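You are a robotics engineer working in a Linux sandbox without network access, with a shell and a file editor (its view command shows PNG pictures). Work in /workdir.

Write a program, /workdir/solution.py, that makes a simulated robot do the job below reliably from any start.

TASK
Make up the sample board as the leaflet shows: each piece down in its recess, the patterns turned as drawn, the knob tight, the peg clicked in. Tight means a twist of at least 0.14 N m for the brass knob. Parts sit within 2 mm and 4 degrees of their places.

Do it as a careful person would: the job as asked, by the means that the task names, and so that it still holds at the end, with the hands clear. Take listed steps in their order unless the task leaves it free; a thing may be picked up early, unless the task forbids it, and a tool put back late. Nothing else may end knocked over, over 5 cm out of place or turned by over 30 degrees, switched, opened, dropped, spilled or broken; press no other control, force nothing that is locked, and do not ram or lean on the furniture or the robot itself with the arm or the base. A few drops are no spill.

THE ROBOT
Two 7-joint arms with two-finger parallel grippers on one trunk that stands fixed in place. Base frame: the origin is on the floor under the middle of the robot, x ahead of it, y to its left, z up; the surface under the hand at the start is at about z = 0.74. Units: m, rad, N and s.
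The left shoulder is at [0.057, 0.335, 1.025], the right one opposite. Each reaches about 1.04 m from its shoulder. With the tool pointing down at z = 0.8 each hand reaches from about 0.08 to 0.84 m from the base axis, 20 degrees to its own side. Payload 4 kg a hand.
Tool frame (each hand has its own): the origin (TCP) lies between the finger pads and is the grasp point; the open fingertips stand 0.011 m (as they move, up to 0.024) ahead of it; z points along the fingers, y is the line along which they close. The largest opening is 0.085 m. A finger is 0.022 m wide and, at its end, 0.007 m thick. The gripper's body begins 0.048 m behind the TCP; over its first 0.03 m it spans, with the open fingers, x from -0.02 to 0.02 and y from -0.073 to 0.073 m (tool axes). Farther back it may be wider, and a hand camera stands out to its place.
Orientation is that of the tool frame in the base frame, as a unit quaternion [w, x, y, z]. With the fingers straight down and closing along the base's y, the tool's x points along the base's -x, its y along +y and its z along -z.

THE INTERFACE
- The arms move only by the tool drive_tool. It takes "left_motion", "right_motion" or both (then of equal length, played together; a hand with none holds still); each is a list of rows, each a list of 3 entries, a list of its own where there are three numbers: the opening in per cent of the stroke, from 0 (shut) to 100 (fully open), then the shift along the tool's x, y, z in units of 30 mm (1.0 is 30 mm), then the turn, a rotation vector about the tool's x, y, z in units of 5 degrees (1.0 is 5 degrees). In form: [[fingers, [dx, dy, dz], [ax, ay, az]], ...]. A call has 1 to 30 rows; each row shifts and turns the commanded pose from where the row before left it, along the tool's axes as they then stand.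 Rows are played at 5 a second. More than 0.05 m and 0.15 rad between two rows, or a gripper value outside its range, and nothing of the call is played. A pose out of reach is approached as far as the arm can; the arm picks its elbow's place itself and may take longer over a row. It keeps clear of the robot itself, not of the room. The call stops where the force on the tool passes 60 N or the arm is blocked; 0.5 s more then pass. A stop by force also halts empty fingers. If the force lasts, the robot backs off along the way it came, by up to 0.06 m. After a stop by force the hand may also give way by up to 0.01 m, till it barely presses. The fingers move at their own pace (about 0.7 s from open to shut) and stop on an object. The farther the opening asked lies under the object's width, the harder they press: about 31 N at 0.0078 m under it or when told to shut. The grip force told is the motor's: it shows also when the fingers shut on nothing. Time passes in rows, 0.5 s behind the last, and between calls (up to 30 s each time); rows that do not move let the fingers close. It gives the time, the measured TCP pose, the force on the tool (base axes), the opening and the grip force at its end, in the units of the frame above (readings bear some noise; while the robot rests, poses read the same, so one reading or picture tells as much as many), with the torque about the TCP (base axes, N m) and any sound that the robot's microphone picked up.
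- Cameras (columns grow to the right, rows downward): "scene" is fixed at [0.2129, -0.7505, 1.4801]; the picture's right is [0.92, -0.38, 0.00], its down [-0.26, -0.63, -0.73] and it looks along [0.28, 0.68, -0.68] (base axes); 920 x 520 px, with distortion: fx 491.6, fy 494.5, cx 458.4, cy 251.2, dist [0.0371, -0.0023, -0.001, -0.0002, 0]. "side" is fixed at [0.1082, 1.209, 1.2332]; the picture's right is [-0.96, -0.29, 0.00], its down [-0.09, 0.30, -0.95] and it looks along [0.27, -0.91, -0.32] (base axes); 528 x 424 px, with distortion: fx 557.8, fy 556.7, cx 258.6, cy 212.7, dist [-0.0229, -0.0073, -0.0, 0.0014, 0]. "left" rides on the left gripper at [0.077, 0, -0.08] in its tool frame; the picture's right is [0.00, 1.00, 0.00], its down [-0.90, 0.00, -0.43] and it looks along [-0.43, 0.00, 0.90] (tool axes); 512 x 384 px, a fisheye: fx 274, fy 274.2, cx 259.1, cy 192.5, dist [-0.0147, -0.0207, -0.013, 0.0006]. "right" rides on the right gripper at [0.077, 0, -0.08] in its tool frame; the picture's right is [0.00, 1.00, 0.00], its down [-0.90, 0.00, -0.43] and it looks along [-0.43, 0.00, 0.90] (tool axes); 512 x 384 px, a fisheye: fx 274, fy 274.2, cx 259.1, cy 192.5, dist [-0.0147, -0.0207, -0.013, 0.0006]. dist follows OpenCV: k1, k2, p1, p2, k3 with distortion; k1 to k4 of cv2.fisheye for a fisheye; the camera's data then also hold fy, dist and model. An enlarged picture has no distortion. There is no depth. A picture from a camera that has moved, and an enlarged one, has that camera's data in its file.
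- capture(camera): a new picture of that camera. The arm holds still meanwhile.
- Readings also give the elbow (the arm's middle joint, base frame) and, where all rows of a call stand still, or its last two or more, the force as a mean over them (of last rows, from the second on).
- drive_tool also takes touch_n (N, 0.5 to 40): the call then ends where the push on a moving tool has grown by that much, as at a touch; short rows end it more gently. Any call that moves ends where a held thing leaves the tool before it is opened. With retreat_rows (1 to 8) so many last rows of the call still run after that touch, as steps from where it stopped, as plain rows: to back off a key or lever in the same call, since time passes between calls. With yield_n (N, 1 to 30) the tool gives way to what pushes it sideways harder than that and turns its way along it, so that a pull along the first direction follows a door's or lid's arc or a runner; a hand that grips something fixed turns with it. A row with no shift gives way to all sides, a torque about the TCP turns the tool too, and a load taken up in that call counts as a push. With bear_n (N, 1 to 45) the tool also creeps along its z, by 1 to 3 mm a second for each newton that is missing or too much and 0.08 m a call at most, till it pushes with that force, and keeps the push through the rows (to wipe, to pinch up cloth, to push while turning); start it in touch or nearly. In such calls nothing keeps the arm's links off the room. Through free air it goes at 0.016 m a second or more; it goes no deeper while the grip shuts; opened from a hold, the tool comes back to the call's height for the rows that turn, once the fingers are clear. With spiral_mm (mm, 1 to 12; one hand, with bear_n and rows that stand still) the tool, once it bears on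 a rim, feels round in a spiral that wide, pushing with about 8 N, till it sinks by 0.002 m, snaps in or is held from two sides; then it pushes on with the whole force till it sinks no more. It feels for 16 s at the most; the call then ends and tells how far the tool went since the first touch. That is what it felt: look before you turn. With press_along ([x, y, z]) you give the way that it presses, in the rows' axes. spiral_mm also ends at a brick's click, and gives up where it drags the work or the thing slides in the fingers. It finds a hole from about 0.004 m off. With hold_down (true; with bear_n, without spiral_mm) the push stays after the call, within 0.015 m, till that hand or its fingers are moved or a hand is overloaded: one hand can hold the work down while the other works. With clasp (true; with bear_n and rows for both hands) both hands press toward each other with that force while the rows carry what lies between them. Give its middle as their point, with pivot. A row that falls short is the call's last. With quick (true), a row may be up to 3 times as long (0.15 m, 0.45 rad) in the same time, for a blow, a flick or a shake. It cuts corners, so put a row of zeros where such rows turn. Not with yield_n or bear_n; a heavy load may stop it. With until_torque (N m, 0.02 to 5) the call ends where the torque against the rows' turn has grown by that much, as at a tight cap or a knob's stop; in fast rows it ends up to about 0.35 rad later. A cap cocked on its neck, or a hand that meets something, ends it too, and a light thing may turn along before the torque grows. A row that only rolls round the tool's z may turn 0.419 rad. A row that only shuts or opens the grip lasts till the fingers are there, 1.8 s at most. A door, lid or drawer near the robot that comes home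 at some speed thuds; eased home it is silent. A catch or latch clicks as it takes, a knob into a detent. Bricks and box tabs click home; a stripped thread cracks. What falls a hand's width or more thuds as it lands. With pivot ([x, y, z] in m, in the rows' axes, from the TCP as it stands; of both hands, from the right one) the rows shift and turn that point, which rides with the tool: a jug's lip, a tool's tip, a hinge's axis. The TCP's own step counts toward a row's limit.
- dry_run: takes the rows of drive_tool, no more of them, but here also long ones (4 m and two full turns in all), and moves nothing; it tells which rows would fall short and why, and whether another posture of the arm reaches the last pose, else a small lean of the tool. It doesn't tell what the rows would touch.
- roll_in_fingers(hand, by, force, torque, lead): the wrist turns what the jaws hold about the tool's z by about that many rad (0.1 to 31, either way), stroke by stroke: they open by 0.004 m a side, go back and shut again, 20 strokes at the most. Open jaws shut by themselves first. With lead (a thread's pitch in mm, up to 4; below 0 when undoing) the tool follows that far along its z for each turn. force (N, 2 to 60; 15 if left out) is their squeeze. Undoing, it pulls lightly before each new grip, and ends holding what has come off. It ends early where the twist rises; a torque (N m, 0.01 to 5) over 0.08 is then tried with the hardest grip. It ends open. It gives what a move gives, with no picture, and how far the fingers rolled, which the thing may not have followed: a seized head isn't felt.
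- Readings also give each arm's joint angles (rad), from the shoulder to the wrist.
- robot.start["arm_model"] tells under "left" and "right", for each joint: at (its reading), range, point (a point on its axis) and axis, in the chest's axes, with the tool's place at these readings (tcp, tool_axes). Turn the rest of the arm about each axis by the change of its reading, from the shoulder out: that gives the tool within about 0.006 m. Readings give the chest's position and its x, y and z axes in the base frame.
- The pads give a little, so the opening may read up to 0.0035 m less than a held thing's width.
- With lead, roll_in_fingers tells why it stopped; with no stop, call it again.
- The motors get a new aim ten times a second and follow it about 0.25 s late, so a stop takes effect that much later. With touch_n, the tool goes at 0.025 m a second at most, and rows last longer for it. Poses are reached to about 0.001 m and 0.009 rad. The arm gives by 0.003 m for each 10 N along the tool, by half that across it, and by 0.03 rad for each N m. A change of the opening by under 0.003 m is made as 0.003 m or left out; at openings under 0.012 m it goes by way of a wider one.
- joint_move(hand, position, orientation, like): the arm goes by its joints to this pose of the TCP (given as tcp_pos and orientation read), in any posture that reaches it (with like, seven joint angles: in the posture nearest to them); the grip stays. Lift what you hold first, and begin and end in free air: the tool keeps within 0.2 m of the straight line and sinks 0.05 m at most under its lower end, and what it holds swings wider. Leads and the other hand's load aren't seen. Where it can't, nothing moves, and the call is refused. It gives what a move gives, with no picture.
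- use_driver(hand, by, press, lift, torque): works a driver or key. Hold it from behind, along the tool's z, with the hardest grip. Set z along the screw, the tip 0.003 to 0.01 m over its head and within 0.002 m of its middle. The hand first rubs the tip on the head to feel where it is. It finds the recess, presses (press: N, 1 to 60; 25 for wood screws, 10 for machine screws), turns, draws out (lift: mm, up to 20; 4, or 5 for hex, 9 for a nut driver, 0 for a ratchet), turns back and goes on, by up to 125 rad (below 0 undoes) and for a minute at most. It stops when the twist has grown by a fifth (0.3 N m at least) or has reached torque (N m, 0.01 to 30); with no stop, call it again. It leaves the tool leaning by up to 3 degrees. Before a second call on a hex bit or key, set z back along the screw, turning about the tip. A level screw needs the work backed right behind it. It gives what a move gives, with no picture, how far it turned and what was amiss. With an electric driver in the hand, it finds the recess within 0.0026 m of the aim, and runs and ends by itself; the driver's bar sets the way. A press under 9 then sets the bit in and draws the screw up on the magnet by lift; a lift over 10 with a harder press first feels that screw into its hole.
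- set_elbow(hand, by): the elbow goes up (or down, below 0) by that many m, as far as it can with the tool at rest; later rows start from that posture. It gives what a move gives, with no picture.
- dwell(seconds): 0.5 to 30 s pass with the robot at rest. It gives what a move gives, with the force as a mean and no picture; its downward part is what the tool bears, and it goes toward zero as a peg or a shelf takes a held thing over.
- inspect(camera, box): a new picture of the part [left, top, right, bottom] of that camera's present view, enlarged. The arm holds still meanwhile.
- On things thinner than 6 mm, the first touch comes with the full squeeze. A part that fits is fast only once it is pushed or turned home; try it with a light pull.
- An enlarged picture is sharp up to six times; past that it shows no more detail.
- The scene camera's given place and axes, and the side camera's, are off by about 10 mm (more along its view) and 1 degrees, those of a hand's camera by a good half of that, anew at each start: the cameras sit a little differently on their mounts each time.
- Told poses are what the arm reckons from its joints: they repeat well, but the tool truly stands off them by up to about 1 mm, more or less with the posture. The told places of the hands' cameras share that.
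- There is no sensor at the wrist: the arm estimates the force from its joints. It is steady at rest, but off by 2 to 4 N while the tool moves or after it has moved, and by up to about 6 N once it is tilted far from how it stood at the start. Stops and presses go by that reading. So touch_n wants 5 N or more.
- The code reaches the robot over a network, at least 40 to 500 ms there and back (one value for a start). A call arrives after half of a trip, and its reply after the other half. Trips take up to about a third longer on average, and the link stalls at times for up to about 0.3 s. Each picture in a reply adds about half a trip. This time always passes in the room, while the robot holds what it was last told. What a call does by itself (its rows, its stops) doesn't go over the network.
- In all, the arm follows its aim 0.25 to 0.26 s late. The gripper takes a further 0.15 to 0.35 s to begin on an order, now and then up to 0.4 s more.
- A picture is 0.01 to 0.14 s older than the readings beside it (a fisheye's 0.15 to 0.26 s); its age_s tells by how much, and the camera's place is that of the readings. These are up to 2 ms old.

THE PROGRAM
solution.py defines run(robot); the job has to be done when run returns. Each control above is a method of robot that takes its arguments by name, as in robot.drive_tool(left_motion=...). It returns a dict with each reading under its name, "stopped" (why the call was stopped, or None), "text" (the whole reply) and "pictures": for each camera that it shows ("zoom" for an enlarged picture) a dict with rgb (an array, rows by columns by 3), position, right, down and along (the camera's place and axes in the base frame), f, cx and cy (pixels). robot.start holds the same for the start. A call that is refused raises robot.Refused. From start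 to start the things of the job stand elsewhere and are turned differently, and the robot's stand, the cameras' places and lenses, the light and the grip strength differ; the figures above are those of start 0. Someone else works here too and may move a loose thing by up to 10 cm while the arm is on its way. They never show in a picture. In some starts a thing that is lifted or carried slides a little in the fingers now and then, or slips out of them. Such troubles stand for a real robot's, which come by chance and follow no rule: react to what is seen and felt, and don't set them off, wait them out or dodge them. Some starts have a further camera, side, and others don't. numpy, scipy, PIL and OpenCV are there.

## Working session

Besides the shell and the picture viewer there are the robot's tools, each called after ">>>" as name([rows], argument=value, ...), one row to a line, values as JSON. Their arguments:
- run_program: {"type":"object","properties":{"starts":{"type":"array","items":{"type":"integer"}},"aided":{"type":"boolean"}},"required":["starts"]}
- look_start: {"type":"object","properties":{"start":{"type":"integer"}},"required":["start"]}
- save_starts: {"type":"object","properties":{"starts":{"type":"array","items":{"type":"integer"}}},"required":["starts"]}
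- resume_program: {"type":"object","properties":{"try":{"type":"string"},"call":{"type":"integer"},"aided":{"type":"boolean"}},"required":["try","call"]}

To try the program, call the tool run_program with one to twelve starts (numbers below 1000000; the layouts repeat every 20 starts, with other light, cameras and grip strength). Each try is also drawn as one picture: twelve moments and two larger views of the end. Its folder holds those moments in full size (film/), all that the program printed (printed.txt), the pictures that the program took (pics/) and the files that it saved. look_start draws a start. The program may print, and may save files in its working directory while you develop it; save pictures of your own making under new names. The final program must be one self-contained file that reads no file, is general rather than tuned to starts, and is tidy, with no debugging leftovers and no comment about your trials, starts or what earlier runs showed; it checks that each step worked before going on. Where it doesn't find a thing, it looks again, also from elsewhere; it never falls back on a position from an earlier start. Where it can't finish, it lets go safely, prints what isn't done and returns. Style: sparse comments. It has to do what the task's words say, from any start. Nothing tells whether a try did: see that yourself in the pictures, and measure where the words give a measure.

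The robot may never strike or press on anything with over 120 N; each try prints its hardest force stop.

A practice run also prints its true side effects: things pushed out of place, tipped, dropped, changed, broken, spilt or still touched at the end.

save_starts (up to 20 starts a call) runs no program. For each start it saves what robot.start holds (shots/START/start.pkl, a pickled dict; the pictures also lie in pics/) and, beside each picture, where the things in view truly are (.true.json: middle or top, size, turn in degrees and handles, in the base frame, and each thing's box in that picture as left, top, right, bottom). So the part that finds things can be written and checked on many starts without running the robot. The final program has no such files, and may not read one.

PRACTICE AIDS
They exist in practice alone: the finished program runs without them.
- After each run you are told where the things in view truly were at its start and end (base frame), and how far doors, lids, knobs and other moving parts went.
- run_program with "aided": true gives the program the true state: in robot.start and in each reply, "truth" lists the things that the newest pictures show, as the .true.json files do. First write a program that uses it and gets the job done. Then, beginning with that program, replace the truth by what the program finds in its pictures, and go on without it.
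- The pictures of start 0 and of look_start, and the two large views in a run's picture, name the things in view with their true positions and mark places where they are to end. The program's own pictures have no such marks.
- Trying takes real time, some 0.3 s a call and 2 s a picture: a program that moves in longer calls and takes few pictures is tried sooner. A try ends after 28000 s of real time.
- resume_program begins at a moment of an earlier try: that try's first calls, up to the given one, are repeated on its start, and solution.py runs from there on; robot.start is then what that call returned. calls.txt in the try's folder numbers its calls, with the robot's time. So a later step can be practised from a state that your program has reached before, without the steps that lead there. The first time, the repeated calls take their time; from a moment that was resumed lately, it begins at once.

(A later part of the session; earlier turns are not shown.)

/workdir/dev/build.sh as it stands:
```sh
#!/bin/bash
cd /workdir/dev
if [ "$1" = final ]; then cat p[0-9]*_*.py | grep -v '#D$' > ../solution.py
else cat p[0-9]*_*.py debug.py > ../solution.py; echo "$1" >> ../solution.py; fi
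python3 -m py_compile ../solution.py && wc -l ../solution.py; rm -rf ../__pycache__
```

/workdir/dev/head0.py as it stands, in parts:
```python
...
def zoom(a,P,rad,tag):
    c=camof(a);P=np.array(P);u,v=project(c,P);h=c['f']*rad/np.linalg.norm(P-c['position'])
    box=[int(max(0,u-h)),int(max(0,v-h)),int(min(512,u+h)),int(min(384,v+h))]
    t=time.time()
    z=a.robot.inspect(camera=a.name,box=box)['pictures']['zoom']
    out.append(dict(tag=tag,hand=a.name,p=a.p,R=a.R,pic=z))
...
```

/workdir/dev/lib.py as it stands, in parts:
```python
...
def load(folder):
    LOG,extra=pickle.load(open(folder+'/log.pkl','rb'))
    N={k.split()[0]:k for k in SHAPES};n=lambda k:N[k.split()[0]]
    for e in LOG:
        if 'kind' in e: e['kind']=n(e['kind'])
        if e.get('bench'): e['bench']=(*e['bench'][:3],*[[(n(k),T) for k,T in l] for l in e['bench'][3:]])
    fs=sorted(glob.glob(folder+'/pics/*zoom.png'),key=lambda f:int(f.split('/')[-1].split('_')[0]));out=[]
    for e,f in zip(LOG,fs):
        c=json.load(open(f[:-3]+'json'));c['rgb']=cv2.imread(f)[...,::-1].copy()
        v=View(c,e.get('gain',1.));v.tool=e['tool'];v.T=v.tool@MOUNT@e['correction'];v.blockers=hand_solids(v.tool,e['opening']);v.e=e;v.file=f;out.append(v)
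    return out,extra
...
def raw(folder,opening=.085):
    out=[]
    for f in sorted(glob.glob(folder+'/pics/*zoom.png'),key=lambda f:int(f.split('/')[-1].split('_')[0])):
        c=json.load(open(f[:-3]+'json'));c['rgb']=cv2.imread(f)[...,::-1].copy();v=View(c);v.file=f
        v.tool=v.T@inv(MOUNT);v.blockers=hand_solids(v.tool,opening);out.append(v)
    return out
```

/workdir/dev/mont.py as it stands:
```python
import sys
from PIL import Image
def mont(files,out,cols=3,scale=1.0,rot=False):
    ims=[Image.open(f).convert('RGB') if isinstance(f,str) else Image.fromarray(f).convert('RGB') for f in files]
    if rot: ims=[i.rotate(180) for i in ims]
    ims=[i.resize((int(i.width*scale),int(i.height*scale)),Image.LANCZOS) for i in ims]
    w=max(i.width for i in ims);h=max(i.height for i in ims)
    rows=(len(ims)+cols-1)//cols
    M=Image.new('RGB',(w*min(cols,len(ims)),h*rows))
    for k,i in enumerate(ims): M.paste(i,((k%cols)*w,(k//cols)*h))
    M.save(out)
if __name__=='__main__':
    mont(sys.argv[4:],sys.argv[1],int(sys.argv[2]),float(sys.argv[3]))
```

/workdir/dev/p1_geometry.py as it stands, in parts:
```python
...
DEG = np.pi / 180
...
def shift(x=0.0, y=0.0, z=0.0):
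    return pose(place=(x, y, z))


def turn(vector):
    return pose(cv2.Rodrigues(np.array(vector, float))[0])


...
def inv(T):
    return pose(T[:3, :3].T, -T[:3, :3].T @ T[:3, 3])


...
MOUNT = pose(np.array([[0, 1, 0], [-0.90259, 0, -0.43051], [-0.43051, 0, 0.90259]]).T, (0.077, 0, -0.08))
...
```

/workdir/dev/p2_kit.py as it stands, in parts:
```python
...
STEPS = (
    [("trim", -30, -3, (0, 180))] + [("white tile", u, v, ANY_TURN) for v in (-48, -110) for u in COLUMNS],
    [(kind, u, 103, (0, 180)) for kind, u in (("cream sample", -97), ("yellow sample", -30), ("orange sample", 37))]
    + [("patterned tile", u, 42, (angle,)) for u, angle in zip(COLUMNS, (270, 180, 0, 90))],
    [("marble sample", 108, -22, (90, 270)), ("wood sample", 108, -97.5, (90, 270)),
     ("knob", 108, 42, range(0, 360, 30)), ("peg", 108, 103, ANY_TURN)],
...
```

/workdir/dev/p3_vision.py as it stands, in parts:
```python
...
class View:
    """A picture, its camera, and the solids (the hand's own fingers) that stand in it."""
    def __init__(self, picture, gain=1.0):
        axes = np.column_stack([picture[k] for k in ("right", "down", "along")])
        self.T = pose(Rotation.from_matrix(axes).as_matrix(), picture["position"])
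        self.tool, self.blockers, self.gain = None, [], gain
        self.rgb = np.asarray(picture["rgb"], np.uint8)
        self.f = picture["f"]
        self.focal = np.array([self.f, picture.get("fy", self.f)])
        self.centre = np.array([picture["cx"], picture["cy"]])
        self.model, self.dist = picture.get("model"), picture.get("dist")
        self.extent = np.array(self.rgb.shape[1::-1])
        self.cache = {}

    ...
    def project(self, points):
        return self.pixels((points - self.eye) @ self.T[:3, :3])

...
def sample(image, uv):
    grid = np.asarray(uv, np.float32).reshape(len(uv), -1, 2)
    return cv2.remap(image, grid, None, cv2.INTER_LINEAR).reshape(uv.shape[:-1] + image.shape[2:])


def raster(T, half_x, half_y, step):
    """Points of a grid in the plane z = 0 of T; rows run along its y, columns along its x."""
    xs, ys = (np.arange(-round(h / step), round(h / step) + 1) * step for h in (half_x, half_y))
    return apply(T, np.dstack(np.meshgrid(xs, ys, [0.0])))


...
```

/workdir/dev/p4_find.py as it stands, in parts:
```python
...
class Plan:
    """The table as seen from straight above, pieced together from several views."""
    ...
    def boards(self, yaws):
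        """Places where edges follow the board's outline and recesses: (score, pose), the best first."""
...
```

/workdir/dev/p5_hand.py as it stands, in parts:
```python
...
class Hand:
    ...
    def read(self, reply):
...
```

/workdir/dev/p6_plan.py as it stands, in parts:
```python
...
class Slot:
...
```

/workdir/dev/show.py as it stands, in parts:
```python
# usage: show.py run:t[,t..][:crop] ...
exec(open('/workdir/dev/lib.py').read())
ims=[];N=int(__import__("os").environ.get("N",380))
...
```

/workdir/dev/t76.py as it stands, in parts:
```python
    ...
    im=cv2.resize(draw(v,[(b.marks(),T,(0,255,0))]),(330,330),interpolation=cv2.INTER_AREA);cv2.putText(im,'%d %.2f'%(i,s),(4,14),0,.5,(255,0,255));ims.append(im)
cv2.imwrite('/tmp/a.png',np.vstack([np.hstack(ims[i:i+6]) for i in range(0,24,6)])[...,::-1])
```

>>> run_program(starts=[216,211,214], aided=true)

```text
start 216: the program ran to its end; ended at 1027 s after 422 calls; force stops 0; side effects: none; picture: runs/031_start216/film.png
truly, at the start (base frame, m): sample board middle [0.616, 0.05, 0.755], turned -93.0 degrees; white tile middle [0.483, 0.432, 0.755], turned 79.0 degrees; white tile middle [0.517, -0.297, 0.755], turned 112.0 degrees; white tile middle [0.477, 0.274, 0.754], turned 129.0 degrees; white tile middle [0.503, -0.211, 0.755], turned -85.0 degrees; white tile middle [0.6, 0.388, 0.755], turned 172.0 degrees; white tile middle [0.737, -0.265, 0.755], turned 175.0 degrees; white tile middle [0.591, 0.493, 0.755], turned -154.0 degrees; white tile middle [0.613, -0.401, 0.755], turned 138.0 degrees; brass trim middle [0.754, 0.44, 0.755], turned 160.0 degrees; patterned tile middle [0.519, 0.362, 0.755], turned -88.0 degrees; patterned tile middle [0.464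, -0.145, 0.755], turned -21.0 degrees; patterned tile middle [0.597, 0.28, 0.755], turned -88.0 degrees; patterned tile middle [0.643, -0.326, 0.755], turned -76.0 degrees; cream paint sample middle [0.62, -0.166, 0.755], turned 38.0 degrees; yellow paint sample middle [0.658, 0.306, 0.755], turned -86.0 degrees
truly, at the end (base frame, m): sample board middle [0.615, 0.049, 0.755], turned -93.0 degrees; white tile middle [0.506, 0.06, 0.76], turned -3.0 degrees; white tile middle [0.57, 0.106, 0.76], turned 177.0 degrees; white tile middle [0.573, 0.157, 0.76], turned 87.0 degrees; white tile middle [0.566, 0.007, 0.76], turned -93.0 degrees; white tile middle [0.509, 0.11, 0.76], turned 177.0 degrees; white tile middle [0.568, 0.057, 0.76], turned 177.0 degrees; white tile middle [0.511, 0.16, 0.76], turned 177.0 degrees; white tile middle [0.503, 0.01, 0.76], turned 177.0 degrees; brass trim middle [0.615, 0.079, 0.76], turned 87.0 degrees; patterned tile middle [0.655, 0.002, 0.76], turned 176.0 degrees; patterned tile middle [0.663, 0.152, 0.76], turned -3.0 degrees; patterned tile middle [0.661, 0.102, 0.76], turned -93.0 degrees; patterned tile middle [0.658, 0.051, 0.76], turned 87.0 degrees; cream paint sample middle [0.723, 0.141, 0.76], turned 87.0 degrees; yellow paint sample middle [0.72, 0.074, 0.76], turned -93.0 degrees
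Setback: the patterned tile slipped out of the fingers
The sample board is made up.
sim 1027 cpu 57

start 211: the program ran to its end; ended at 1008 s after 459 calls; force stops 0; side effects: none; picture: runs/031_start211/film.png
truly, at the start (base frame, m): sample board middle [0.566, -0.062, 0.755], turned -89.0 degrees; white tile middle [0.425, 0.397, 0.752], turned 178.0 degrees; white tile middle [0.441, -0.409, 0.755], turned -112.0 degrees; white tile middle [0.472, 0.128, 0.755], turned -42.0 degrees; white tile middle [0.47, -0.267, 0.755], turned -48.0 degrees; white tile middle [0.469, 0.232, 0.755], turned 68.0 degrees; white tile middle [0.542, -0.291, 0.755], turned -90.0 degrees; white tile middle [0.552, 0.324, 0.755], turned -47.0 degrees; white tile middle [0.427, -0.522, 0.753], turned -63.0 degrees; brass trim middle [0.693, 0.253, 0.755], turned -90.0 degrees; patterned tile middle [0.651, 0.272, 0.755], turned 93.0 degrees; patterned tile middle [0.682, -0.256, 0.755], turned -158.0 degrees; patterned tile middle [0.563, 0.236, 0.755], turned -29.0 degrees; patterned tile middle [0.619, -0.522, 0.752], turned -69.0 degrees; cream paint sample middle [0.617, -0.29, 0.755], turned -90.0 degrees; yellow paint sample middle [0.618, 0.149, 0.755], turned -104.0 degrees
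truly, at the end (base frame, m): sample board middle [0.566, -0.062, 0.755], turned -89.0 degrees; white tile middle [0.518, -0.007, 0.76], turned 91.0 degrees; white tile middle [0.518, -0.107, 0.76], turned -89.0 degrees; white tile middle [0.455, -0.008, 0.76], turned -90.0 degrees; white tile middle [0.456, -0.058, 0.76], turned 1.0 degrees; white tile middle [0.517, 0.043, 0.76], turned 90.0 degrees; white tile middle [0.457, -0.107, 0.76], turned -89.0 degrees; white tile middle [0.455, 0.043, 0.76], turned -89.0 degrees; white tile middle [0.518, -0.058, 0.76], turned 1.0 degrees; brass trim middle [0.563, -0.031, 0.76], turned -89.0 degrees; patterned tile middle [0.608, -0.057, 0.76], turned 90.0 degrees; patterned tile middle [0.608, -0.106, 0.76], turned -179.0 degrees; patterned tile middle [0.608, -0.006, 0.76], turned -89.0 degrees; patterned tile middle [0.606, 0.043, 0.76], turned 0.0 degrees; cream paint sample middle [0.668, 0.037, 0.76], turned -89.0 degrees; yellow paint sample middle [0.668, -0.031, 0.76], turned -89.0 degrees
Setback: the white tile slipped out of the fingers
Setback: the wood sample slipped out of the fingers
Setback: the wood sample slipped out of the fingers
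The sample board is made up.
sim 1008 cpu 64

start 214: the program ran to its end; ended at 814 s after 348 calls; force stops 0; side effects: none; picture: runs/031_start214/film.png
truly, at the start (base frame, m): sample board middle [0.538, 0.04, 0.755], turned -90.0 degrees; white tile middle [0.562, 0.504, 0.754], turned -177.0 degrees; white tile middle [0.39, -0.274, 0.755], turned 24.0 degrees; white tile middle [0.384, 0.272, 0.753], turned 104.0 degrees; white tile middle [0.415, -0.351, 0.755], turned 104.0 degrees; white tile middle [0.496, 0.356, 0.755], turned -82.0 degrees; white tile middle [0.487, -0.207, 0.755], turned -89.0 degrees; white tile middle [0.396, 0.411, 0.755], turned -19.0 degrees; white tile middle [0.488, -0.409, 0.755], turned 83.0 degrees; brass trim middle [0.64, 0.401, 0.755], turned 101.0 degrees; patterned tile middle [0.421, 0.346, 0.755], turned -82.0 degrees; patterned tile middle [0.412, -0.209, 0.755], turned -89.0 degrees; patterned tile middle [0.507, 0.272, 0.755], turned -82.0 degrees; patterned tile middle [0.567, -0.276, 0.755], turned -96.0 degrees; cream paint sample middle [0.624, -0.169, 0.755], turned -160.0 degrees; yellow paint sample middle [0.626, 0.234, 0.754], turned -172.0 degrees
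truly, at the end (base frame, m): sample board middle [0.538, 0.04, 0.755], turned -90.0 degrees; white tile middle [0.491, 0.094, 0.76], turned 90.0 degrees; white tile middle [0.429, 0.095, 0.76], turned 90.0 degrees; white tile middle [0.491, 0.045, 0.76], turned 0.0 degrees; white tile middle [0.491, -0.005, 0.76], turned 180.0 degrees; white tile middle [0.428, 0.144, 0.76], turned -90.0 degrees; white tile middle [0.428, -0.006, 0.76], turned -90.0 degrees; white tile middle [0.491, 0.145, 0.76], turned -90.0 degrees; white tile middle [0.428, 0.045, 0.76], turned -180.0 degrees; brass trim middle [0.535, 0.07, 0.76], turned 90.0 degrees; patterned tile middle [0.581, -0.005, 0.76], turned -180.0 degrees; patterned tile middle [0.58, 0.145, 0.76], turned 0.0 degrees; patterned tile middle [0.581, 0.095, 0.76], turned -90.0 degrees; patterned tile middle [0.58, 0.045, 0.76], turned 90.0 degrees; cream paint sample middle [0.642, 0.136, 0.76], turned -90.0 degrees; yellow paint sample middle [0.641, 0.069, 0.76], turned -90.0 degrees
The sample board is made up.
sim 814 cpu 53
```

```bash
cd /workdir/dev && export OMP_NUM_THREADS=1 OPENBLAS_NUM_THREADS=1 && cat > ends.py <<'EOF'
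exec(open('/workdir/dev/lib.py').read())
ims=[];slots=[Slot(*e) for st in STEPS for e in st]
for d in sorted(glob.glob(f'/workdir/runs/{sys.argv[1]}')):
    fs=sorted(glob.glob(d+'/pics/*zoom.png'),key=lambda f:int(f.split('/')[-1].split('_')[0]))
    f=next(f for f in fs[::-1] if json.load(open(f[:-3]+'json'))['position'][2]>1.08)
    c=json.load(open(f[:-3]+'json'));c['rgb']=cv2.imread(f)[...,::-1].copy();v=View(c);v.tool=v.T@inv(MOUNT)
    T=max((Plan([v],shift(.5,-.02,z)@turn(-90*DEG*Z),.35,.35).boards(range(-10,11,2))[0] for z in (.755,.765,.775)),key=lambda m:m[0])[1]
    im=sample(v.rgb,v.project(raster(T,.17,.17,.00086)))[::-1].copy()
    cv2.putText(im,d.split('start')[1],(4,14),0,.5,(255,0,255));ims.append(im)
while len(ims)%5: ims.append(ims[0]*0)
cv2.imwrite('/tmp/a.png',np.vstack([np.hstack(ims[i:i+5]) for i in range(0,len(ims),5)])[...,::-1])
EOF
python3 ends.py '030_*'; awk '{d=$2-p; p=$2; if ($4!="drive_tool" && $4!="inspect") print}' ../runs/030_start211/calls.txt; grep -h -E "short|UNWIND" ../runs/031_start211/notes.txt | cut -c1-200
```

```text
398 731.2 s roll_in_fingers
401 786.3 s roll_in_fingers
404 848.7 s roll_in_fingers
  922   short right [-3.9  1.2  7.6] [-0.2  0.3 -0.3] None [ 0.8  1.1 -0.3  1.2  1.3  0.5  1.7] [ 61.   35.8 195.2 -91.3]
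```

View /tmp/a.png

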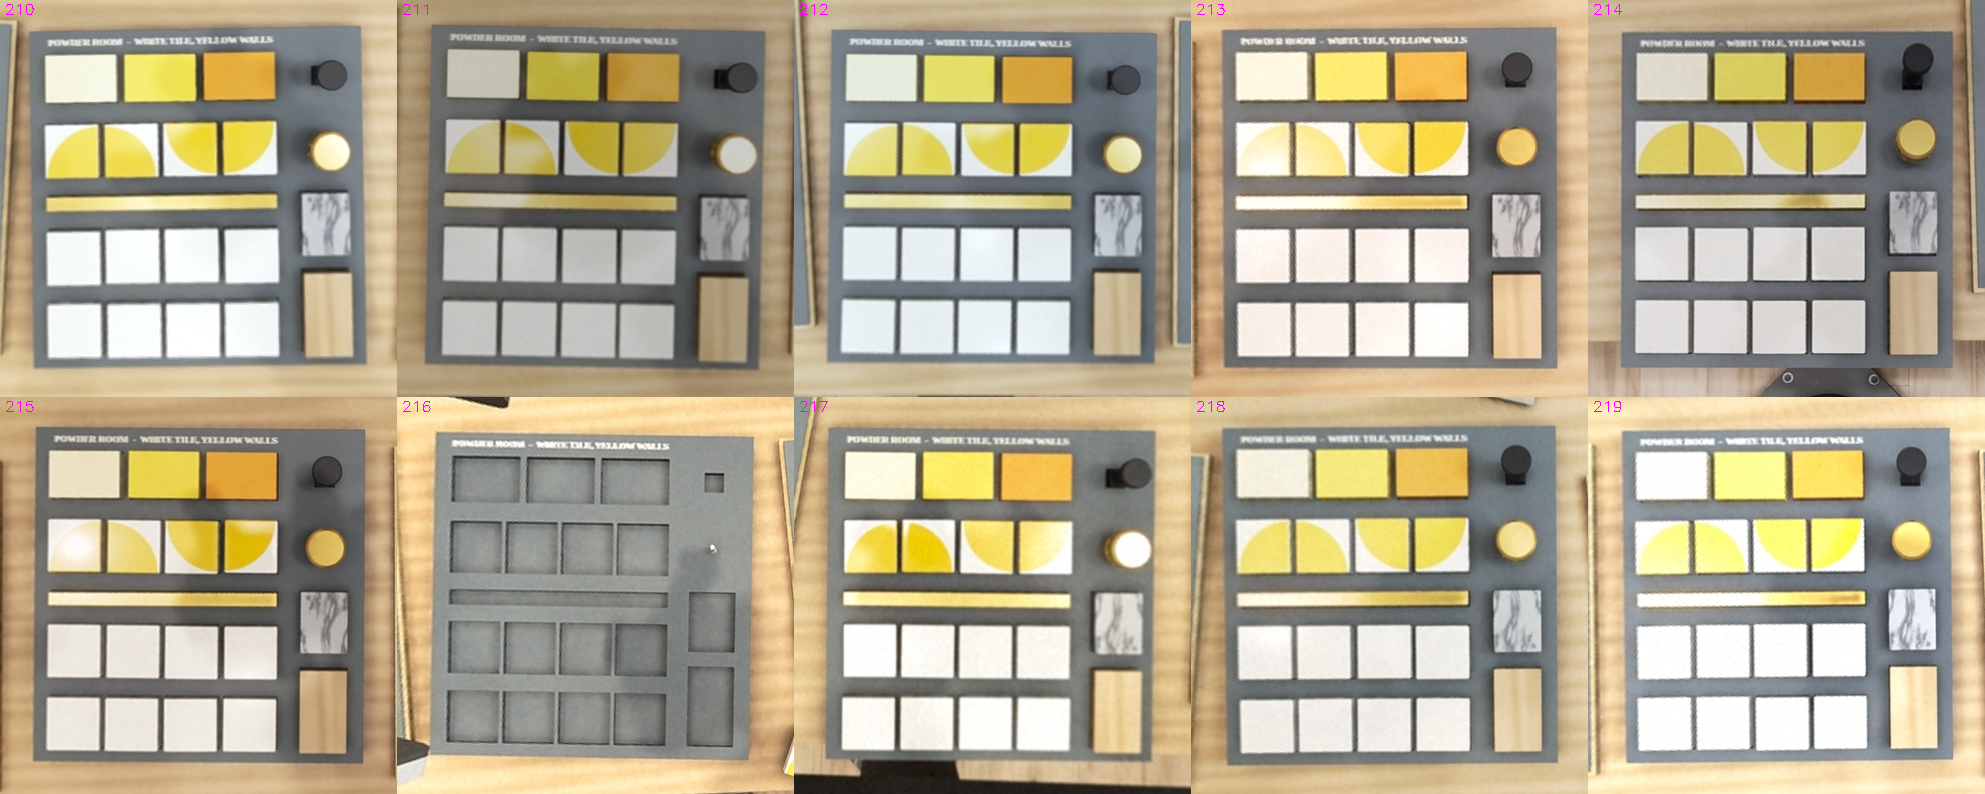

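```bash
cd /workdir/dev && ./build.sh final && cd .. && grep -n -E "ONLY|STANCE|JOBS|note\(|tag\(|keep\(|truth|open\(|pickle|#D" solution.py; awk 'length>120' solution.py | wc -l; md5sum solution.py
```

```text
1794 ../solution.py
0
f2ffef174182721fba5be8d1ff35b0c0  solution.py
```

>>> run_program(starts=[1310,1311,1312,1313,1314,1315,1316,1317,1318,1319])

```text
start 1310: the program ran to its end; ended at 982 s after 421 calls; force stops 0; side effects: none; picture: runs/032_start1310/film.png
truly, at the start (base frame, m): sample board middle [0.422, -0.104, 0.755], turned -87.0 degrees; white tile middle [0.47, 0.246, 0.755], turned -171.0 degrees; white tile middle [0.456, -0.344, 0.755], turned -92.0 degrees; white tile middle [0.317, 0.09, 0.755], turned 94.0 degrees; white tile middle [0.497, -0.54, 0.755], turned 92.0 degrees; white tile middle [0.374, 0.198, 0.755], turned 6.0 degrees; white tile middle [0.296, -0.508, 0.755], turned 10.0 degrees; white tile middle [0.386, 0.309, 0.755], turned 177.0 degrees; white tile middle [0.388, -0.568, 0.753], turned 167.0 degrees; brass trim middle [0.537, 0.198, 0.755], turned -91.0 degrees; patterned tile middle [0.285, 0.167, 0.755], turned -156.0 degrees; patterned tile middle [0.266, -0.317, 0.752], turned -135.0 degrees; patterned tile middle [0.386, 0.115, 0.755], turned -91.0 degrees; patterned tile middle [0.449, -0.433, 0.755], turned -134.0 degrees; cream paint sample middle [0.516, -0.301, 0.755], turned 88.0 degrees; yellow paint sample middle [0.474, 0.154, 0.755], turned -144.0 degrees
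truly, at the end (base frame, m): sample board middle [0.423, -0.104, 0.755], turned -87.0 degrees; white tile middle [0.31, -0.055, 0.76], turned -177.0 degrees; white tile middle [0.372, -0.052, 0.76], turned -87.0 degrees; white tile middle [0.307, -0.005, 0.76], turned 93.0 degrees; white tile middle [0.374, -0.102, 0.76], turned -177.0 degrees; white tile middle [0.313, -0.105, 0.76], turned 3.0 degrees; white tile middle [0.315, -0.154, 0.76], turned 93.0 degrees; white tile middle [0.377, -0.152, 0.76], turned 93.0 degrees; white tile middle [0.37, -0.002, 0.76], turned -87.0 degrees; brass trim middle [0.418, -0.074, 0.76], turned -87.0 degrees; patterned tile middle [0.464, -0.096, 0.76], turned 93.0 degrees; patterned tile middle [0.459, 0.004, 0.76], turned 3.0 degrees; patterned tile middle [0.462, -0.047, 0.76], turned -87.0 degrees; patterned tile middle [0.467, -0.146, 0.76], turned -177.0 degrees; cream paint sample middle [0.521, -0.001, 0.76], turned 93.0 degrees; yellow paint sample middle [0.524, -0.069, 0.76], turned -87.0 degrees
Setback: the peg is not down in its place
The sample board is made up.

start 1311: the program ran to its end; ended at 939 s after 397 calls; force stops 0; side effects: none; picture: runs/032_start1311/film.png
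truly, at the start (base frame, m): sample board middle [0.566, -0.062, 0.755], turned -89.0 degrees; white tile middle [0.425, 0.397, 0.752], turned 178.0 degrees; white tile middle [0.441, -0.409, 0.755], turned -112.0 degrees; white tile middle [0.472, 0.128, 0.755], turned -42.0 degrees; white tile middle [0.47, -0.267, 0.755], turned -48.0 degrees; white tile middle [0.469, 0.232, 0.755], turned 68.0 degrees; white tile middle [0.542, -0.291, 0.755], turned -90.0 degrees; white tile middle [0.552, 0.324, 0.755], turned -47.0 degrees; white tile middle [0.427, -0.522, 0.753], turned -63.0 degrees; brass trim middle [0.693, 0.253, 0.755], turned -90.0 degrees; patterned tile middle [0.651, 0.272, 0.755], turned 93.0 degrees; patterned tile middle [0.682, -0.256, 0.755], turned -158.0 degrees; patterned tile middle [0.563, 0.236, 0.755], turned -29.0 degrees; patterned tile middle [0.619, -0.522, 0.752], turned -69.0 degrees; cream paint sample middle [0.617, -0.29, 0.755], turned -90.0 degrees; yellow paint sample middle [0.618, 0.149, 0.755], turned -104.0 degrees
truly, at the end (base frame, m): sample board middle [0.566, -0.062, 0.755], turned -89.0 degrees; white tile middle [0.517, -0.008, 0.76], turned 91.0 degrees; white tile middle [0.519, -0.108, 0.76], turned -89.0 degrees; white tile middle [0.455, -0.008, 0.76], turned -89.0 degrees; white tile middle [0.456, -0.059, 0.76], turned 1.0 degrees; white tile middle [0.517, 0.042, 0.76], turned 90.0 degrees; white tile middle [0.456, -0.108, 0.76], turned -89.0 degrees; white tile middle [0.455, 0.042, 0.76], turned -89.0 degrees; white tile middle [0.518, -0.057, 0.76], turned 0.0 degrees; brass trim middle [0.562, -0.033, 0.76], turned -89.0 degrees; patterned tile middle [0.607, -0.057, 0.76], turned 91.0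 degrees; patterned tile middle [0.609, -0.106, 0.76], turned -179.0 degrees; patterned tile middle [0.607, 0.043, 0.76], turned 1.0 degrees; patterned tile middle [0.607, -0.006, 0.76], turned -90.0 degrees; cream paint sample middle [0.667, 0.036, 0.76], turned -89.0 degrees; yellow paint sample middle [0.668, -0.031, 0.76], turned -89.0 degrees
The sample board is made up.

start 1312: the program ran to its end; ended at 952 s after 424 calls; force stops 0; side effects: none; picture: runs/032_start1312/film.png
truly, at the start (base frame, m): sample board middle [0.466, -0.075, 0.755], turned -90.0 degrees; white tile middle [0.606, 0.18, 0.755], turned 101.0 degrees; white tile middle [0.593, -0.379, 0.755], turned 88.0 degrees; white tile middle [0.352, 0.147, 0.755], turned -120.0 degrees; white tile middle [0.361, -0.469, 0.755], turned 20.0 degrees; white tile middle [0.45, 0.226, 0.755], turned -86.0 degrees; white tile middle [0.443, -0.288, 0.755], turned -90.0 degrees; white tile middle [0.46, 0.355, 0.755], turned 106.0 degrees; white tile middle [0.473, -0.444, 0.755], turned -153.0 degrees; brass trim middle [0.605, 0.32, 0.755], turned 119.0 degrees; patterned tile middle [0.332, 0.221, 0.754], turned 5.0 degrees; patterned tile middle [0.316, -0.28, 0.752], turned -20.0 degrees; patterned tile middle [0.343, 0.306, 0.755], turned -88.0 degrees; patterned tile middle [0.443, -0.373, 0.755], turned -90.0 degrees; cream paint sample middle [0.35, -0.375, 0.755], turned -9.0 degrees; yellow paint sample middle [0.454, 0.158, 0.755], turned 174.0 degrees
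truly, at the end (base frame, m): sample board middle [0.466, -0.075, 0.755], turned -90.0 degrees; white tile middle [0.357, 0.03, 0.76], turned 90.0 degrees; white tile middle [0.418, -0.07, 0.76], turned 90.0 degrees; white tile middle [0.418, -0.12, 0.76], turned -180.0 degrees; white tile middle [0.356, -0.12, 0.76], turned 90.0 degrees; white tile middle [0.418, 0.03, 0.76], turned -90.0 degrees; white tile middle [0.418, -0.021, 0.76], turned -90.0 degrees; white tile middle [0.357, -0.02, 0.76], turned 90.0 degrees; white tile middle [0.356, -0.071, 0.76], turned -90.0 degrees; brass trim middle [0.463, -0.046, 0.76], turned 90.0 degrees; patterned tile middle [0.509, -0.07, 0.76], turned 90.0 degrees; patterned tile middle [0.508, -0.12, 0.76], turned -179.0 degrees; patterned tile middle [0.509, 0.03, 0.76], turned 0.0 degrees; patterned tile middle [0.508, -0.02, 0.76], turned -90.0 degrees; cream paint sample middle [0.569, 0.021, 0.76], turned 90.0 degrees; yellow paint sample middle [0.57, -0.046, 0.76], turned 90.0 degrees
Setback: the white tile slipped out of the fingers
Setback: the white tile slipped out of the fingers
Setback: the fingers did not get hold of the yellow sample
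Setback: the yellow sample slipped out of the fingers
Setback: the wood sample slipped out of the fingers
The sample board is made up.

start 1313: the program ran to its end; ended at 980 s after 410 calls; force stops 0; side effects: none; picture: runs/032_start1313/film.png
truly, at the start (base frame, m): sample board middle [0.488, 0.04, 0.755], turned -90.0 degrees; white tile middle [0.447, 0.426, 0.755], turned 153.0 degrees; white tile middle [0.388, -0.296, 0.755], turned 104.0 degrees; white tile middle [0.312, 0.25, 0.752], turned -140.0 degrees; white tile middle [0.365, -0.412, 0.755], turned 160.0 degrees; white tile middle [0.538, 0.3, 0.755], turned 31.0 degrees; white tile middle [0.419, -0.197, 0.755], turned -87.0 degrees; white tile middle [0.422, 0.259, 0.755], turned -170.0 degrees; white tile middle [0.427, -0.367, 0.755], turned -87.0 degrees; brass trim middle [0.533, 0.361, 0.755], turned -173.0 degrees; patterned tile middle [0.356, 0.328, 0.755], turned 70.0 degrees; patterned tile middle [0.344, -0.201, 0.755], turned -87.0 degrees; patterned tile middle [0.527, 0.225, 0.755], turned -80.0 degrees; patterned tile middle [0.58, -0.232, 0.755], turned 96.0 degrees; cream paint sample middle [0.583, -0.149, 0.755], turned -18.0 degrees; yellow paint sample middle [0.386, 0.503, 0.751], turned -8.0 degrees
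truly, at the end (base frame, m): sample board middle [0.488, 0.04, 0.755], turned -90.0 degrees; white tile middle [0.378, 0.045, 0.76], turned 90.0 degrees; white tile middle [0.44, 0.045, 0.76], turned -180.0 degrees; white tile middle [0.439, 0.095, 0.76], turned 180.0 degrees; white tile middle [0.379, 0.144, 0.76], turned -90.0 degrees; white tile middle [0.378, 0.094, 0.76], turned 0.0 degrees; white tile middle [0.379, -0.005, 0.76], turned -90.0 degrees; white tile middle [0.44, 0.144, 0.76], turned -180.0 degrees; white tile middle [0.44, -0.005, 0.76], turned 0.0 degrees; brass trim middle [0.485, 0.07, 0.76], turned -90.0 degrees; patterned tile middle [0.531, 0.145, 0.76], turned 0.0 degrees; patterned tile middle [0.53, -0.005, 0.76], turned -180.0 degrees; patterned tile middle [0.53, 0.095, 0.76], turned -90.0 degrees; patterned tile middle [0.53, 0.045, 0.76], turned 90.0 degrees; cream paint sample middle [0.591, 0.137, 0.76], turned 90.0 degrees; yellow paint sample middle [0.592, 0.07, 0.76], turned -90.0 degrees
Setback: the fingers did not get hold of the trim
The sample board is made up.

start 1314: the program ran to its end; ended at 837 s after 366 calls; force stops 0; side effects: none; picture: runs/032_start1314/film.png
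truly, at the start (base frame, m): sample board middle [0.538, 0.04, 0.755], turned -90.0 degrees; white tile middle [0.562, 0.504, 0.754], turned -177.0 degrees; white tile middle [0.39, -0.274, 0.755], turned 24.0 degrees; white tile middle [0.384, 0.272, 0.753], turned 104.0 degrees; white tile middle [0.415, -0.351, 0.755], turned 104.0 degrees; white tile middle [0.496, 0.356, 0.755], turned -82.0 degrees; white tile middle [0.487, -0.207, 0.755], turned -89.0 degrees; white tile middle [0.396, 0.411, 0.755], turned -19.0 degrees; white tile middle [0.488, -0.409, 0.755], turned 83.0 degrees; brass trim middle [0.64, 0.401, 0.755], turned 101.0 degrees; patterned tile middle [0.421, 0.346, 0.755], turned -82.0 degrees; patterned tile middle [0.412, -0.209, 0.755], turned -89.0 degrees; patterned tile middle [0.507, 0.272, 0.755], turned -82.0 degrees; patterned tile middle [0.567, -0.276, 0.755], turned -96.0 degrees; cream paint sample middle [0.624, -0.169, 0.755], turned -160.0 degrees; yellow paint sample middle [0.626, 0.234, 0.754], turned -172.0 degrees
truly, at the end (base frame, m): sample board middle [0.538, 0.04, 0.755], turned -90.0 degrees; white tile middle [0.49, 0.095, 0.76], turned -180.0 degrees; white tile middle [0.428, 0.095, 0.76], turned 90.0 degrees; white tile middle [0.49, 0.044, 0.76], turned 0.0 degrees; white tile middle [0.49, -0.005, 0.76], turned 180.0 degrees; white tile middle [0.428, 0.145, 0.76], turned -90.0 degrees; white tile middle [0.429, -0.005, 0.76], turned -90.0 degrees; white tile middle [0.49, 0.145, 0.76], turned -90.0 degrees; white tile middle [0.428, 0.044, 0.76], turned -180.0 degrees; brass trim middle [0.535, 0.069, 0.76], turned 90.0 degrees; patterned tile middle [0.58, -0.005, 0.76], turned -180.0 degrees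; patterned tile middle [0.58, 0.045, 0.76], turned 90.0 degrees; patterned tile middle [0.58, 0.095, 0.76], turned -90.0 degrees; patterned tile middle [0.581, 0.145, 0.76], turned 0.0 degrees; cream paint sample middle [0.642, 0.137, 0.76], turned -90.0 degrees; yellow paint sample middle [0.641, 0.07, 0.76], turned -90.0 degrees
Setback: the white tile slipped out of the fingers
The sample board is made up.

start 1315: the program ran to its end; ended at 822 s after 372 calls; force stops 0; side effects: none; picture: runs/032_start1315/film.png
truly, at the start (base frame, m): sample board middle [0.488, -0.06, 0.755], turned -90.0 degrees; white tile middle [0.324, 0.369, 0.755], turned 84.0 degrees; white tile middle [0.448, -0.515, 0.752], turned -70.0 degrees; white tile middle [0.323, 0.129, 0.755], turned 72.0 degrees; white tile middle [0.447, -0.333, 0.755], turned 147.0 degrees; white tile middle [0.434, 0.239, 0.755], turned -61.0 degrees; white tile middle [0.422, -0.257, 0.755], turned -96.0 degrees; white tile middle [0.408, 0.376, 0.755], turned 78.0 degrees; white tile middle [0.624, -0.49, 0.755], turned 180.0 degrees; brass trim middle [0.583, 0.203, 0.755], turned 72.0 degrees; patterned tile middle [0.346, 0.257, 0.755], turned -90.0 degrees; patterned tile middle [0.315, -0.248, 0.753], turned -57.0 degrees; patterned tile middle [0.43, 0.153, 0.755], turned -132.0 degrees; patterned tile middle [0.441, -0.433, 0.755], turned -160.0 degrees; cream paint sample middle [0.512, -0.282, 0.755], turned -89.0 degrees; yellow paint sample middle [0.501, 0.173, 0.755], turned -90.0 degrees
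truly, at the end (base frame, m): sample board middle [0.488, -0.06, 0.755], turned -90.0 degrees; white tile middle [0.44, -0.005, 0.76], turned -1.0 degrees; white tile middle [0.44, -0.055, 0.76], turned 0.0 degrees; white tile middle [0.378, -0.105, 0.76], turned 90.0 degrees; white tile middle [0.44, -0.105, 0.76], turned -180.0 degrees; white tile middle [0.379, 0.045, 0.76], turned -90.0 degrees; white tile middle [0.379, -0.006, 0.76], turned -90.0 degrees; white tile middle [0.441, 0.045, 0.76], turned 0.0 degrees; white tile middle [0.378, -0.055, 0.76], turned -90.0 degrees; brass trim middle [0.485, -0.031, 0.76], turned 90.0 degrees; patterned tile middle [0.53, 0.044, 0.76], turned -1.0 degrees; patterned tile middle [0.529, -0.055, 0.76], turned 90.0 degrees; patterned tile middle [0.531, -0.006, 0.76], turned -90.0 degrees; patterned tile middle [0.53, -0.106, 0.76], turned 180.0 degrees; cream paint sample middle [0.592, 0.037, 0.76], turned -90.0 degrees; yellow paint sample middle [0.591, -0.031, 0.76], turned -90.0 degrees
The sample board is made up.

start 1316: the program ran to its end; ended at 869 s after 363 calls; force stops 0; side effects: none; picture: runs/032_start1316/film.png
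truly, at the start (base frame, m): sample board middle [0.616, 0.05, 0.755], turned -93.0 degrees; white tile middle [0.483, 0.432, 0.755], turned 79.0 degrees; white tile middle [0.517, -0.297, 0.755], turned 112.0 degrees; white tile middle [0.477, 0.274, 0.754], turned 129.0 degrees; white tile middle [0.503, -0.211, 0.755], turned -85.0 degrees; white tile middle [0.6, 0.388, 0.755], turned 172.0 degrees; white tile middle [0.737, -0.264, 0.755], turned 176.0 degrees; white tile middle [0.591, 0.494, 0.755], turned -154.0 degrees; white tile middle [0.613, -0.401, 0.755], turned 138.0 degrees; brass trim middle [0.754, 0.44, 0.755], turned 160.0 degrees; patterned tile middle [0.519, 0.362, 0.755], turned -88.0 degrees; patterned tile middle [0.464, -0.145, 0.755], turned -21.0 degrees; patterned tile middle [0.597, 0.28, 0.755], turned -88.0 degrees; patterned tile middle [0.643, -0.326, 0.755], turned -76.0 degrees; cream paint sample middle [0.62, -0.166, 0.755], turned 38.0 degrees; yellow paint sample middle [0.658, 0.307, 0.755], turned -86.0 degrees
truly, at the end (base frame, m): sample board middle [0.615, 0.05, 0.755], turned -93.0 degrees; white tile middle [0.506, 0.061, 0.76], turned -3.0 degrees; white tile middle [0.571, 0.107, 0.76], turned 177.0 degrees; white tile middle [0.573, 0.157, 0.76], turned 87.0 degrees; white tile middle [0.565, 0.007, 0.76], turned -93.0 degrees; white tile middle [0.508, 0.111, 0.76], turned 177.0 degrees; white tile middle [0.567, 0.058, 0.76], turned 177.0 degrees; white tile middle [0.512, 0.161, 0.76], turned 177.0 degrees; white tile middle [0.503, 0.011, 0.76], turned 177.0 degrees; brass trim middle [0.615, 0.08, 0.76], turned 87.0 degrees; patterned tile middle [0.654, 0.003, 0.76], turned 177.0 degrees; patterned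 tile middle [0.663, 0.152, 0.76], turned -3.0 degrees; patterned tile middle [0.66, 0.102, 0.76], turned -93.0 degrees; patterned tile middle [0.658, 0.052, 0.76], turned 87.0 degrees; cream paint sample middle [0.723, 0.141, 0.76], turned 87.0 degrees; yellow paint sample middle [0.72, 0.074, 0.76], turned -93.0 degrees
The sample board is made up.

start 1317: the program ran to its end; ended at 998 s after 474 calls; force stops 0; side effects: none; picture: runs/032_start1317/film.png
truly, at the start (base frame, m): sample board middle [0.438, -0.06, 0.755], turned -90.0 degrees; white tile middle [0.33, 0.396, 0.755], turned -65.0 degrees; white tile middle [0.564, -0.361, 0.755], turned -122.0 degrees; white tile middle [0.298, 0.16, 0.755], turned -124.0 degrees; white tile middle [0.281, -0.437, 0.755], turned 172.0 degrees; white tile middle [0.399, 0.253, 0.755], turned 25.0 degrees; white tile middle [0.399, -0.256, 0.755], turned -158.0 degrees; white tile middle [0.426, 0.38, 0.755], turned 103.0 degrees; white tile middle [0.411, -0.349, 0.755], turned 91.0 degrees; brass trim middle [0.558, 0.292, 0.755], turned 58.0 degrees; patterned tile middle [0.268, 0.291, 0.752], turned -173.0 degrees; patterned tile middle [0.318, -0.25, 0.755], turned -55.0 degrees; patterned tile middle [0.383, 0.186, 0.755], turned -98.0 degrees; patterned tile middle [0.576, -0.524, 0.751], turned 1.0 degrees; cream paint sample middle [0.54, -0.249, 0.755], turned -103.0 degrees; yellow paint sample middle [0.487, 0.141, 0.755], turned -61.0 degrees
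truly, at the end (base frame, m): sample board middle [0.438, -0.06, 0.755], turned -90.0 degrees; white tile middle [0.39, -0.006, 0.76], turned 180.0 degrees; white tile middle [0.39, -0.106, 0.76], turned -90.0 degrees; white tile middle [0.39, -0.056, 0.76], turned 180.0 degrees; white tile middle [0.328, -0.105, 0.76], turned -90.0 degrees; white tile middle [0.39, 0.044, 0.76], turned 0.0 degrees; white tile middle [0.328, -0.055, 0.76], turned -90.0 degrees; white tile middle [0.329, 0.045, 0.76], turned 90.0 degrees; white tile middle [0.328, -0.005, 0.76], turned -180.0 degrees; brass trim middle [0.435, -0.03, 0.76], turned 90.0 degrees; patterned tile middle [0.48, -0.005, 0.76], turned -90.0 degrees; patterned tile middle [0.48, 0.044, 0.76], turned 0.0 degrees; patterned tile middle [0.481, -0.105, 0.76], turned -180.0 degrees; patterned tile middle [0.48, -0.056, 0.76], turned 90.0 degrees; cream paint sample middle [0.541, 0.036, 0.76], turned -90.0 degrees; yellow paint sample middle [0.542, -0.03, 0.76], turned -90.0 degrees
Setback: the yellow sample is not down in its place
Setback: the yellow sample is not down in its place
Setback: the peg is no longer where it was
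The sample board is made up.

start 1318: the program ran to its end; ended at 949 s after 389 calls; force stops 0; side effects: none; picture: runs/032_start1318/film.png
truly, at the start (base frame, m): sample board middle [0.488, -0.01, 0.755], turned -90.0 degrees; white tile middle [0.36, 0.404, 0.755], turned 90.0 degrees; white tile middle [0.59, -0.465, 0.752], turned 100.0 degrees; white tile middle [0.327, 0.185, 0.755], turned 107.0 degrees; white tile middle [0.363, -0.468, 0.755], turned -114.0 degrees; white tile middle [0.444, 0.303, 0.755], turned -95.0 degrees; white tile middle [0.397, -0.22, 0.755], turned 119.0 degrees; white tile middle [0.515, 0.217, 0.755], turned 72.0 degrees; white tile middle [0.331, -0.348, 0.755], turned 164.0 degrees; brass trim middle [0.623, 0.257, 0.755], turned -85.0 degrees; patterned tile middle [0.527, 0.4, 0.755], turned -52.0 degrees; patterned tile middle [0.398, -0.313, 0.755], turned -164.0 degrees; patterned tile middle [0.441, 0.187, 0.755], turned -175.0 degrees; patterned tile middle [0.423, -0.386, 0.755], turned -67.0 degrees; cream paint sample middle [0.508, -0.211, 0.755], turned 13.0 degrees; yellow paint sample middle [0.38, 0.305, 0.755], turned -109.0 degrees
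truly, at the end (base frame, m): sample board middle [0.488, -0.01, 0.755], turned -90.0 degrees; white tile middle [0.441, 0.045, 0.76], turned 0.0 degrees; white tile middle [0.379, -0.055, 0.76], turned 180.0 degrees; white tile middle [0.378, 0.044, 0.76], turned 90.0 degrees; white tile middle [0.44, -0.055, 0.76], turned -90.0 degrees; white tile middle [0.44, 0.095, 0.76], turned -90.0 degrees; white tile middle [0.378, -0.005, 0.76], turned -180.0 degrees; white tile middle [0.379, 0.094, 0.76], turned 90.0 degrees; white tile middle [0.44, -0.005, 0.76], turned -90.0 degrees; brass trim middle [0.485, 0.02, 0.76], turned -90.0 degrees; patterned tile middle [0.531, 0.045, 0.76], turned -90.0 degrees; patterned tile middle [0.531, -0.005, 0.76], turned 90.0 degrees; patterned tile middle [0.53, -0.055, 0.76], turned -180.0 degrees; patterned tile middle [0.531, 0.095, 0.76], turned 0.0 degrees; cream paint sample middle [0.591, 0.087, 0.76], turned 90.0 degrees; yellow paint sample middle [0.591, 0.02, 0.76], turned -90.0 degrees
The sample board is made up.

start 1319: the program ran to its end; ended at 1042 s after 467 calls; force stops 0; side effects: none; picture: runs/032_start1319/film.png
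truly, at the start (base frame, m): sample board middle [0.588, -0.01, 0.755], turned -90.0 degrees; white tile middle [0.414, 0.392, 0.752], turned -37.0 degrees; white tile middle [0.447, -0.313, 0.755], turned -115.0 degrees; white tile middle [0.447, 0.243, 0.755], turned -91.0 degrees; white tile middle [0.722, -0.463, 0.752], turned -134.0 degrees; white tile middle [0.706, 0.166, 0.754], turned 89.0 degrees; white tile middle [0.526, -0.211, 0.755], turned 88.0 degrees; white tile middle [0.491, 0.38, 0.755], turned 61.0 degrees; white tile middle [0.547, -0.428, 0.755], turned -69.0 degrees; brass trim middle [0.739, 0.358, 0.754], turned 121.0 degrees; patterned tile middle [0.468, 0.303, 0.755], turned -90.0 degrees; patterned tile middle [0.708, -0.349, 0.755], turned -16.0 degrees; patterned tile middle [0.527, 0.236, 0.755], turned 92.0 degrees; patterned tile middle [0.45, -0.229, 0.755], turned 3.0 degrees; cream paint sample middle [0.418, -0.429, 0.753], turned -13.0 degrees; yellow paint sample middle [0.619, 0.204, 0.755], turned 37.0 degrees
truly, at the end (base frame, m): sample board middle [0.588, -0.01, 0.755], turned -90.0 degrees; white tile middle [0.54, 0.044, 0.76], turned -90.0 degrees; white tile middle [0.54, -0.055, 0.76], turned -90.0 degrees; white tile middle [0.479, 0.045, 0.76], turned -90.0 degrees; white tile middle [0.541, -0.005, 0.76], turned -90.0 degrees; white tile middle [0.54, 0.095, 0.76], turned 90.0 degrees; white tile middle [0.478, -0.056, 0.76], turned 90.0 degrees; white tile middle [0.479, 0.095, 0.76], turned 0.0 degrees; white tile middle [0.479, -0.005, 0.76], turned 0.0 degrees; brass trim middle [0.585, 0.02, 0.76], turned 90.0 degrees; patterned tile middle [0.63, 0.045, 0.76], turned -90.0 degrees; patterned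 tile middle [0.63, -0.055, 0.76], turned -180.0 degrees; patterned tile middle [0.63, -0.005, 0.76], turned 90.0 degrees; patterned tile middle [0.63, 0.095, 0.76], turned 0.0 degrees; cream paint sample middle [0.691, 0.086, 0.76], turned -90.0 degrees; yellow paint sample middle [0.691, 0.02, 0.76], turned 90.0 degrees
Setback: the white tile slipped out of the fingers
Setback: the white tile slipped out of the fingers
Setback: the white tile slipped out of the fingers
Setback: the patterned tile slipped out of the fingers
Setback: the knob slipped out of the fingers
The sample board is made up.
```

```bash
cd /workdir/dev && export OMP_NUM_THREADS=1 OPENBLAS_NUM_THREADS=1 && python3 ends.py '032_*' && cat > t78.py <<'EOF'
exec(open('lib.py').read())
V=raw('/workdir/runs/032_start1310')[-21:];ims=[]
for v in V:
    im=cv2.resize(v.rgb,(280,280),interpolation=cv2.INTER_AREA);cv2.putText(im,v.file.split('/')[-1],(4,14),0,.5,(255,0,255));ims.append(im)
cv2.imwrite('/tmp/b.png',np.vstack([np.hstack(ims[i:i+7]) for i in range(0,21,7)])[...,::-1])
EOF
python3 t78.py
```

```text
(no output)
```

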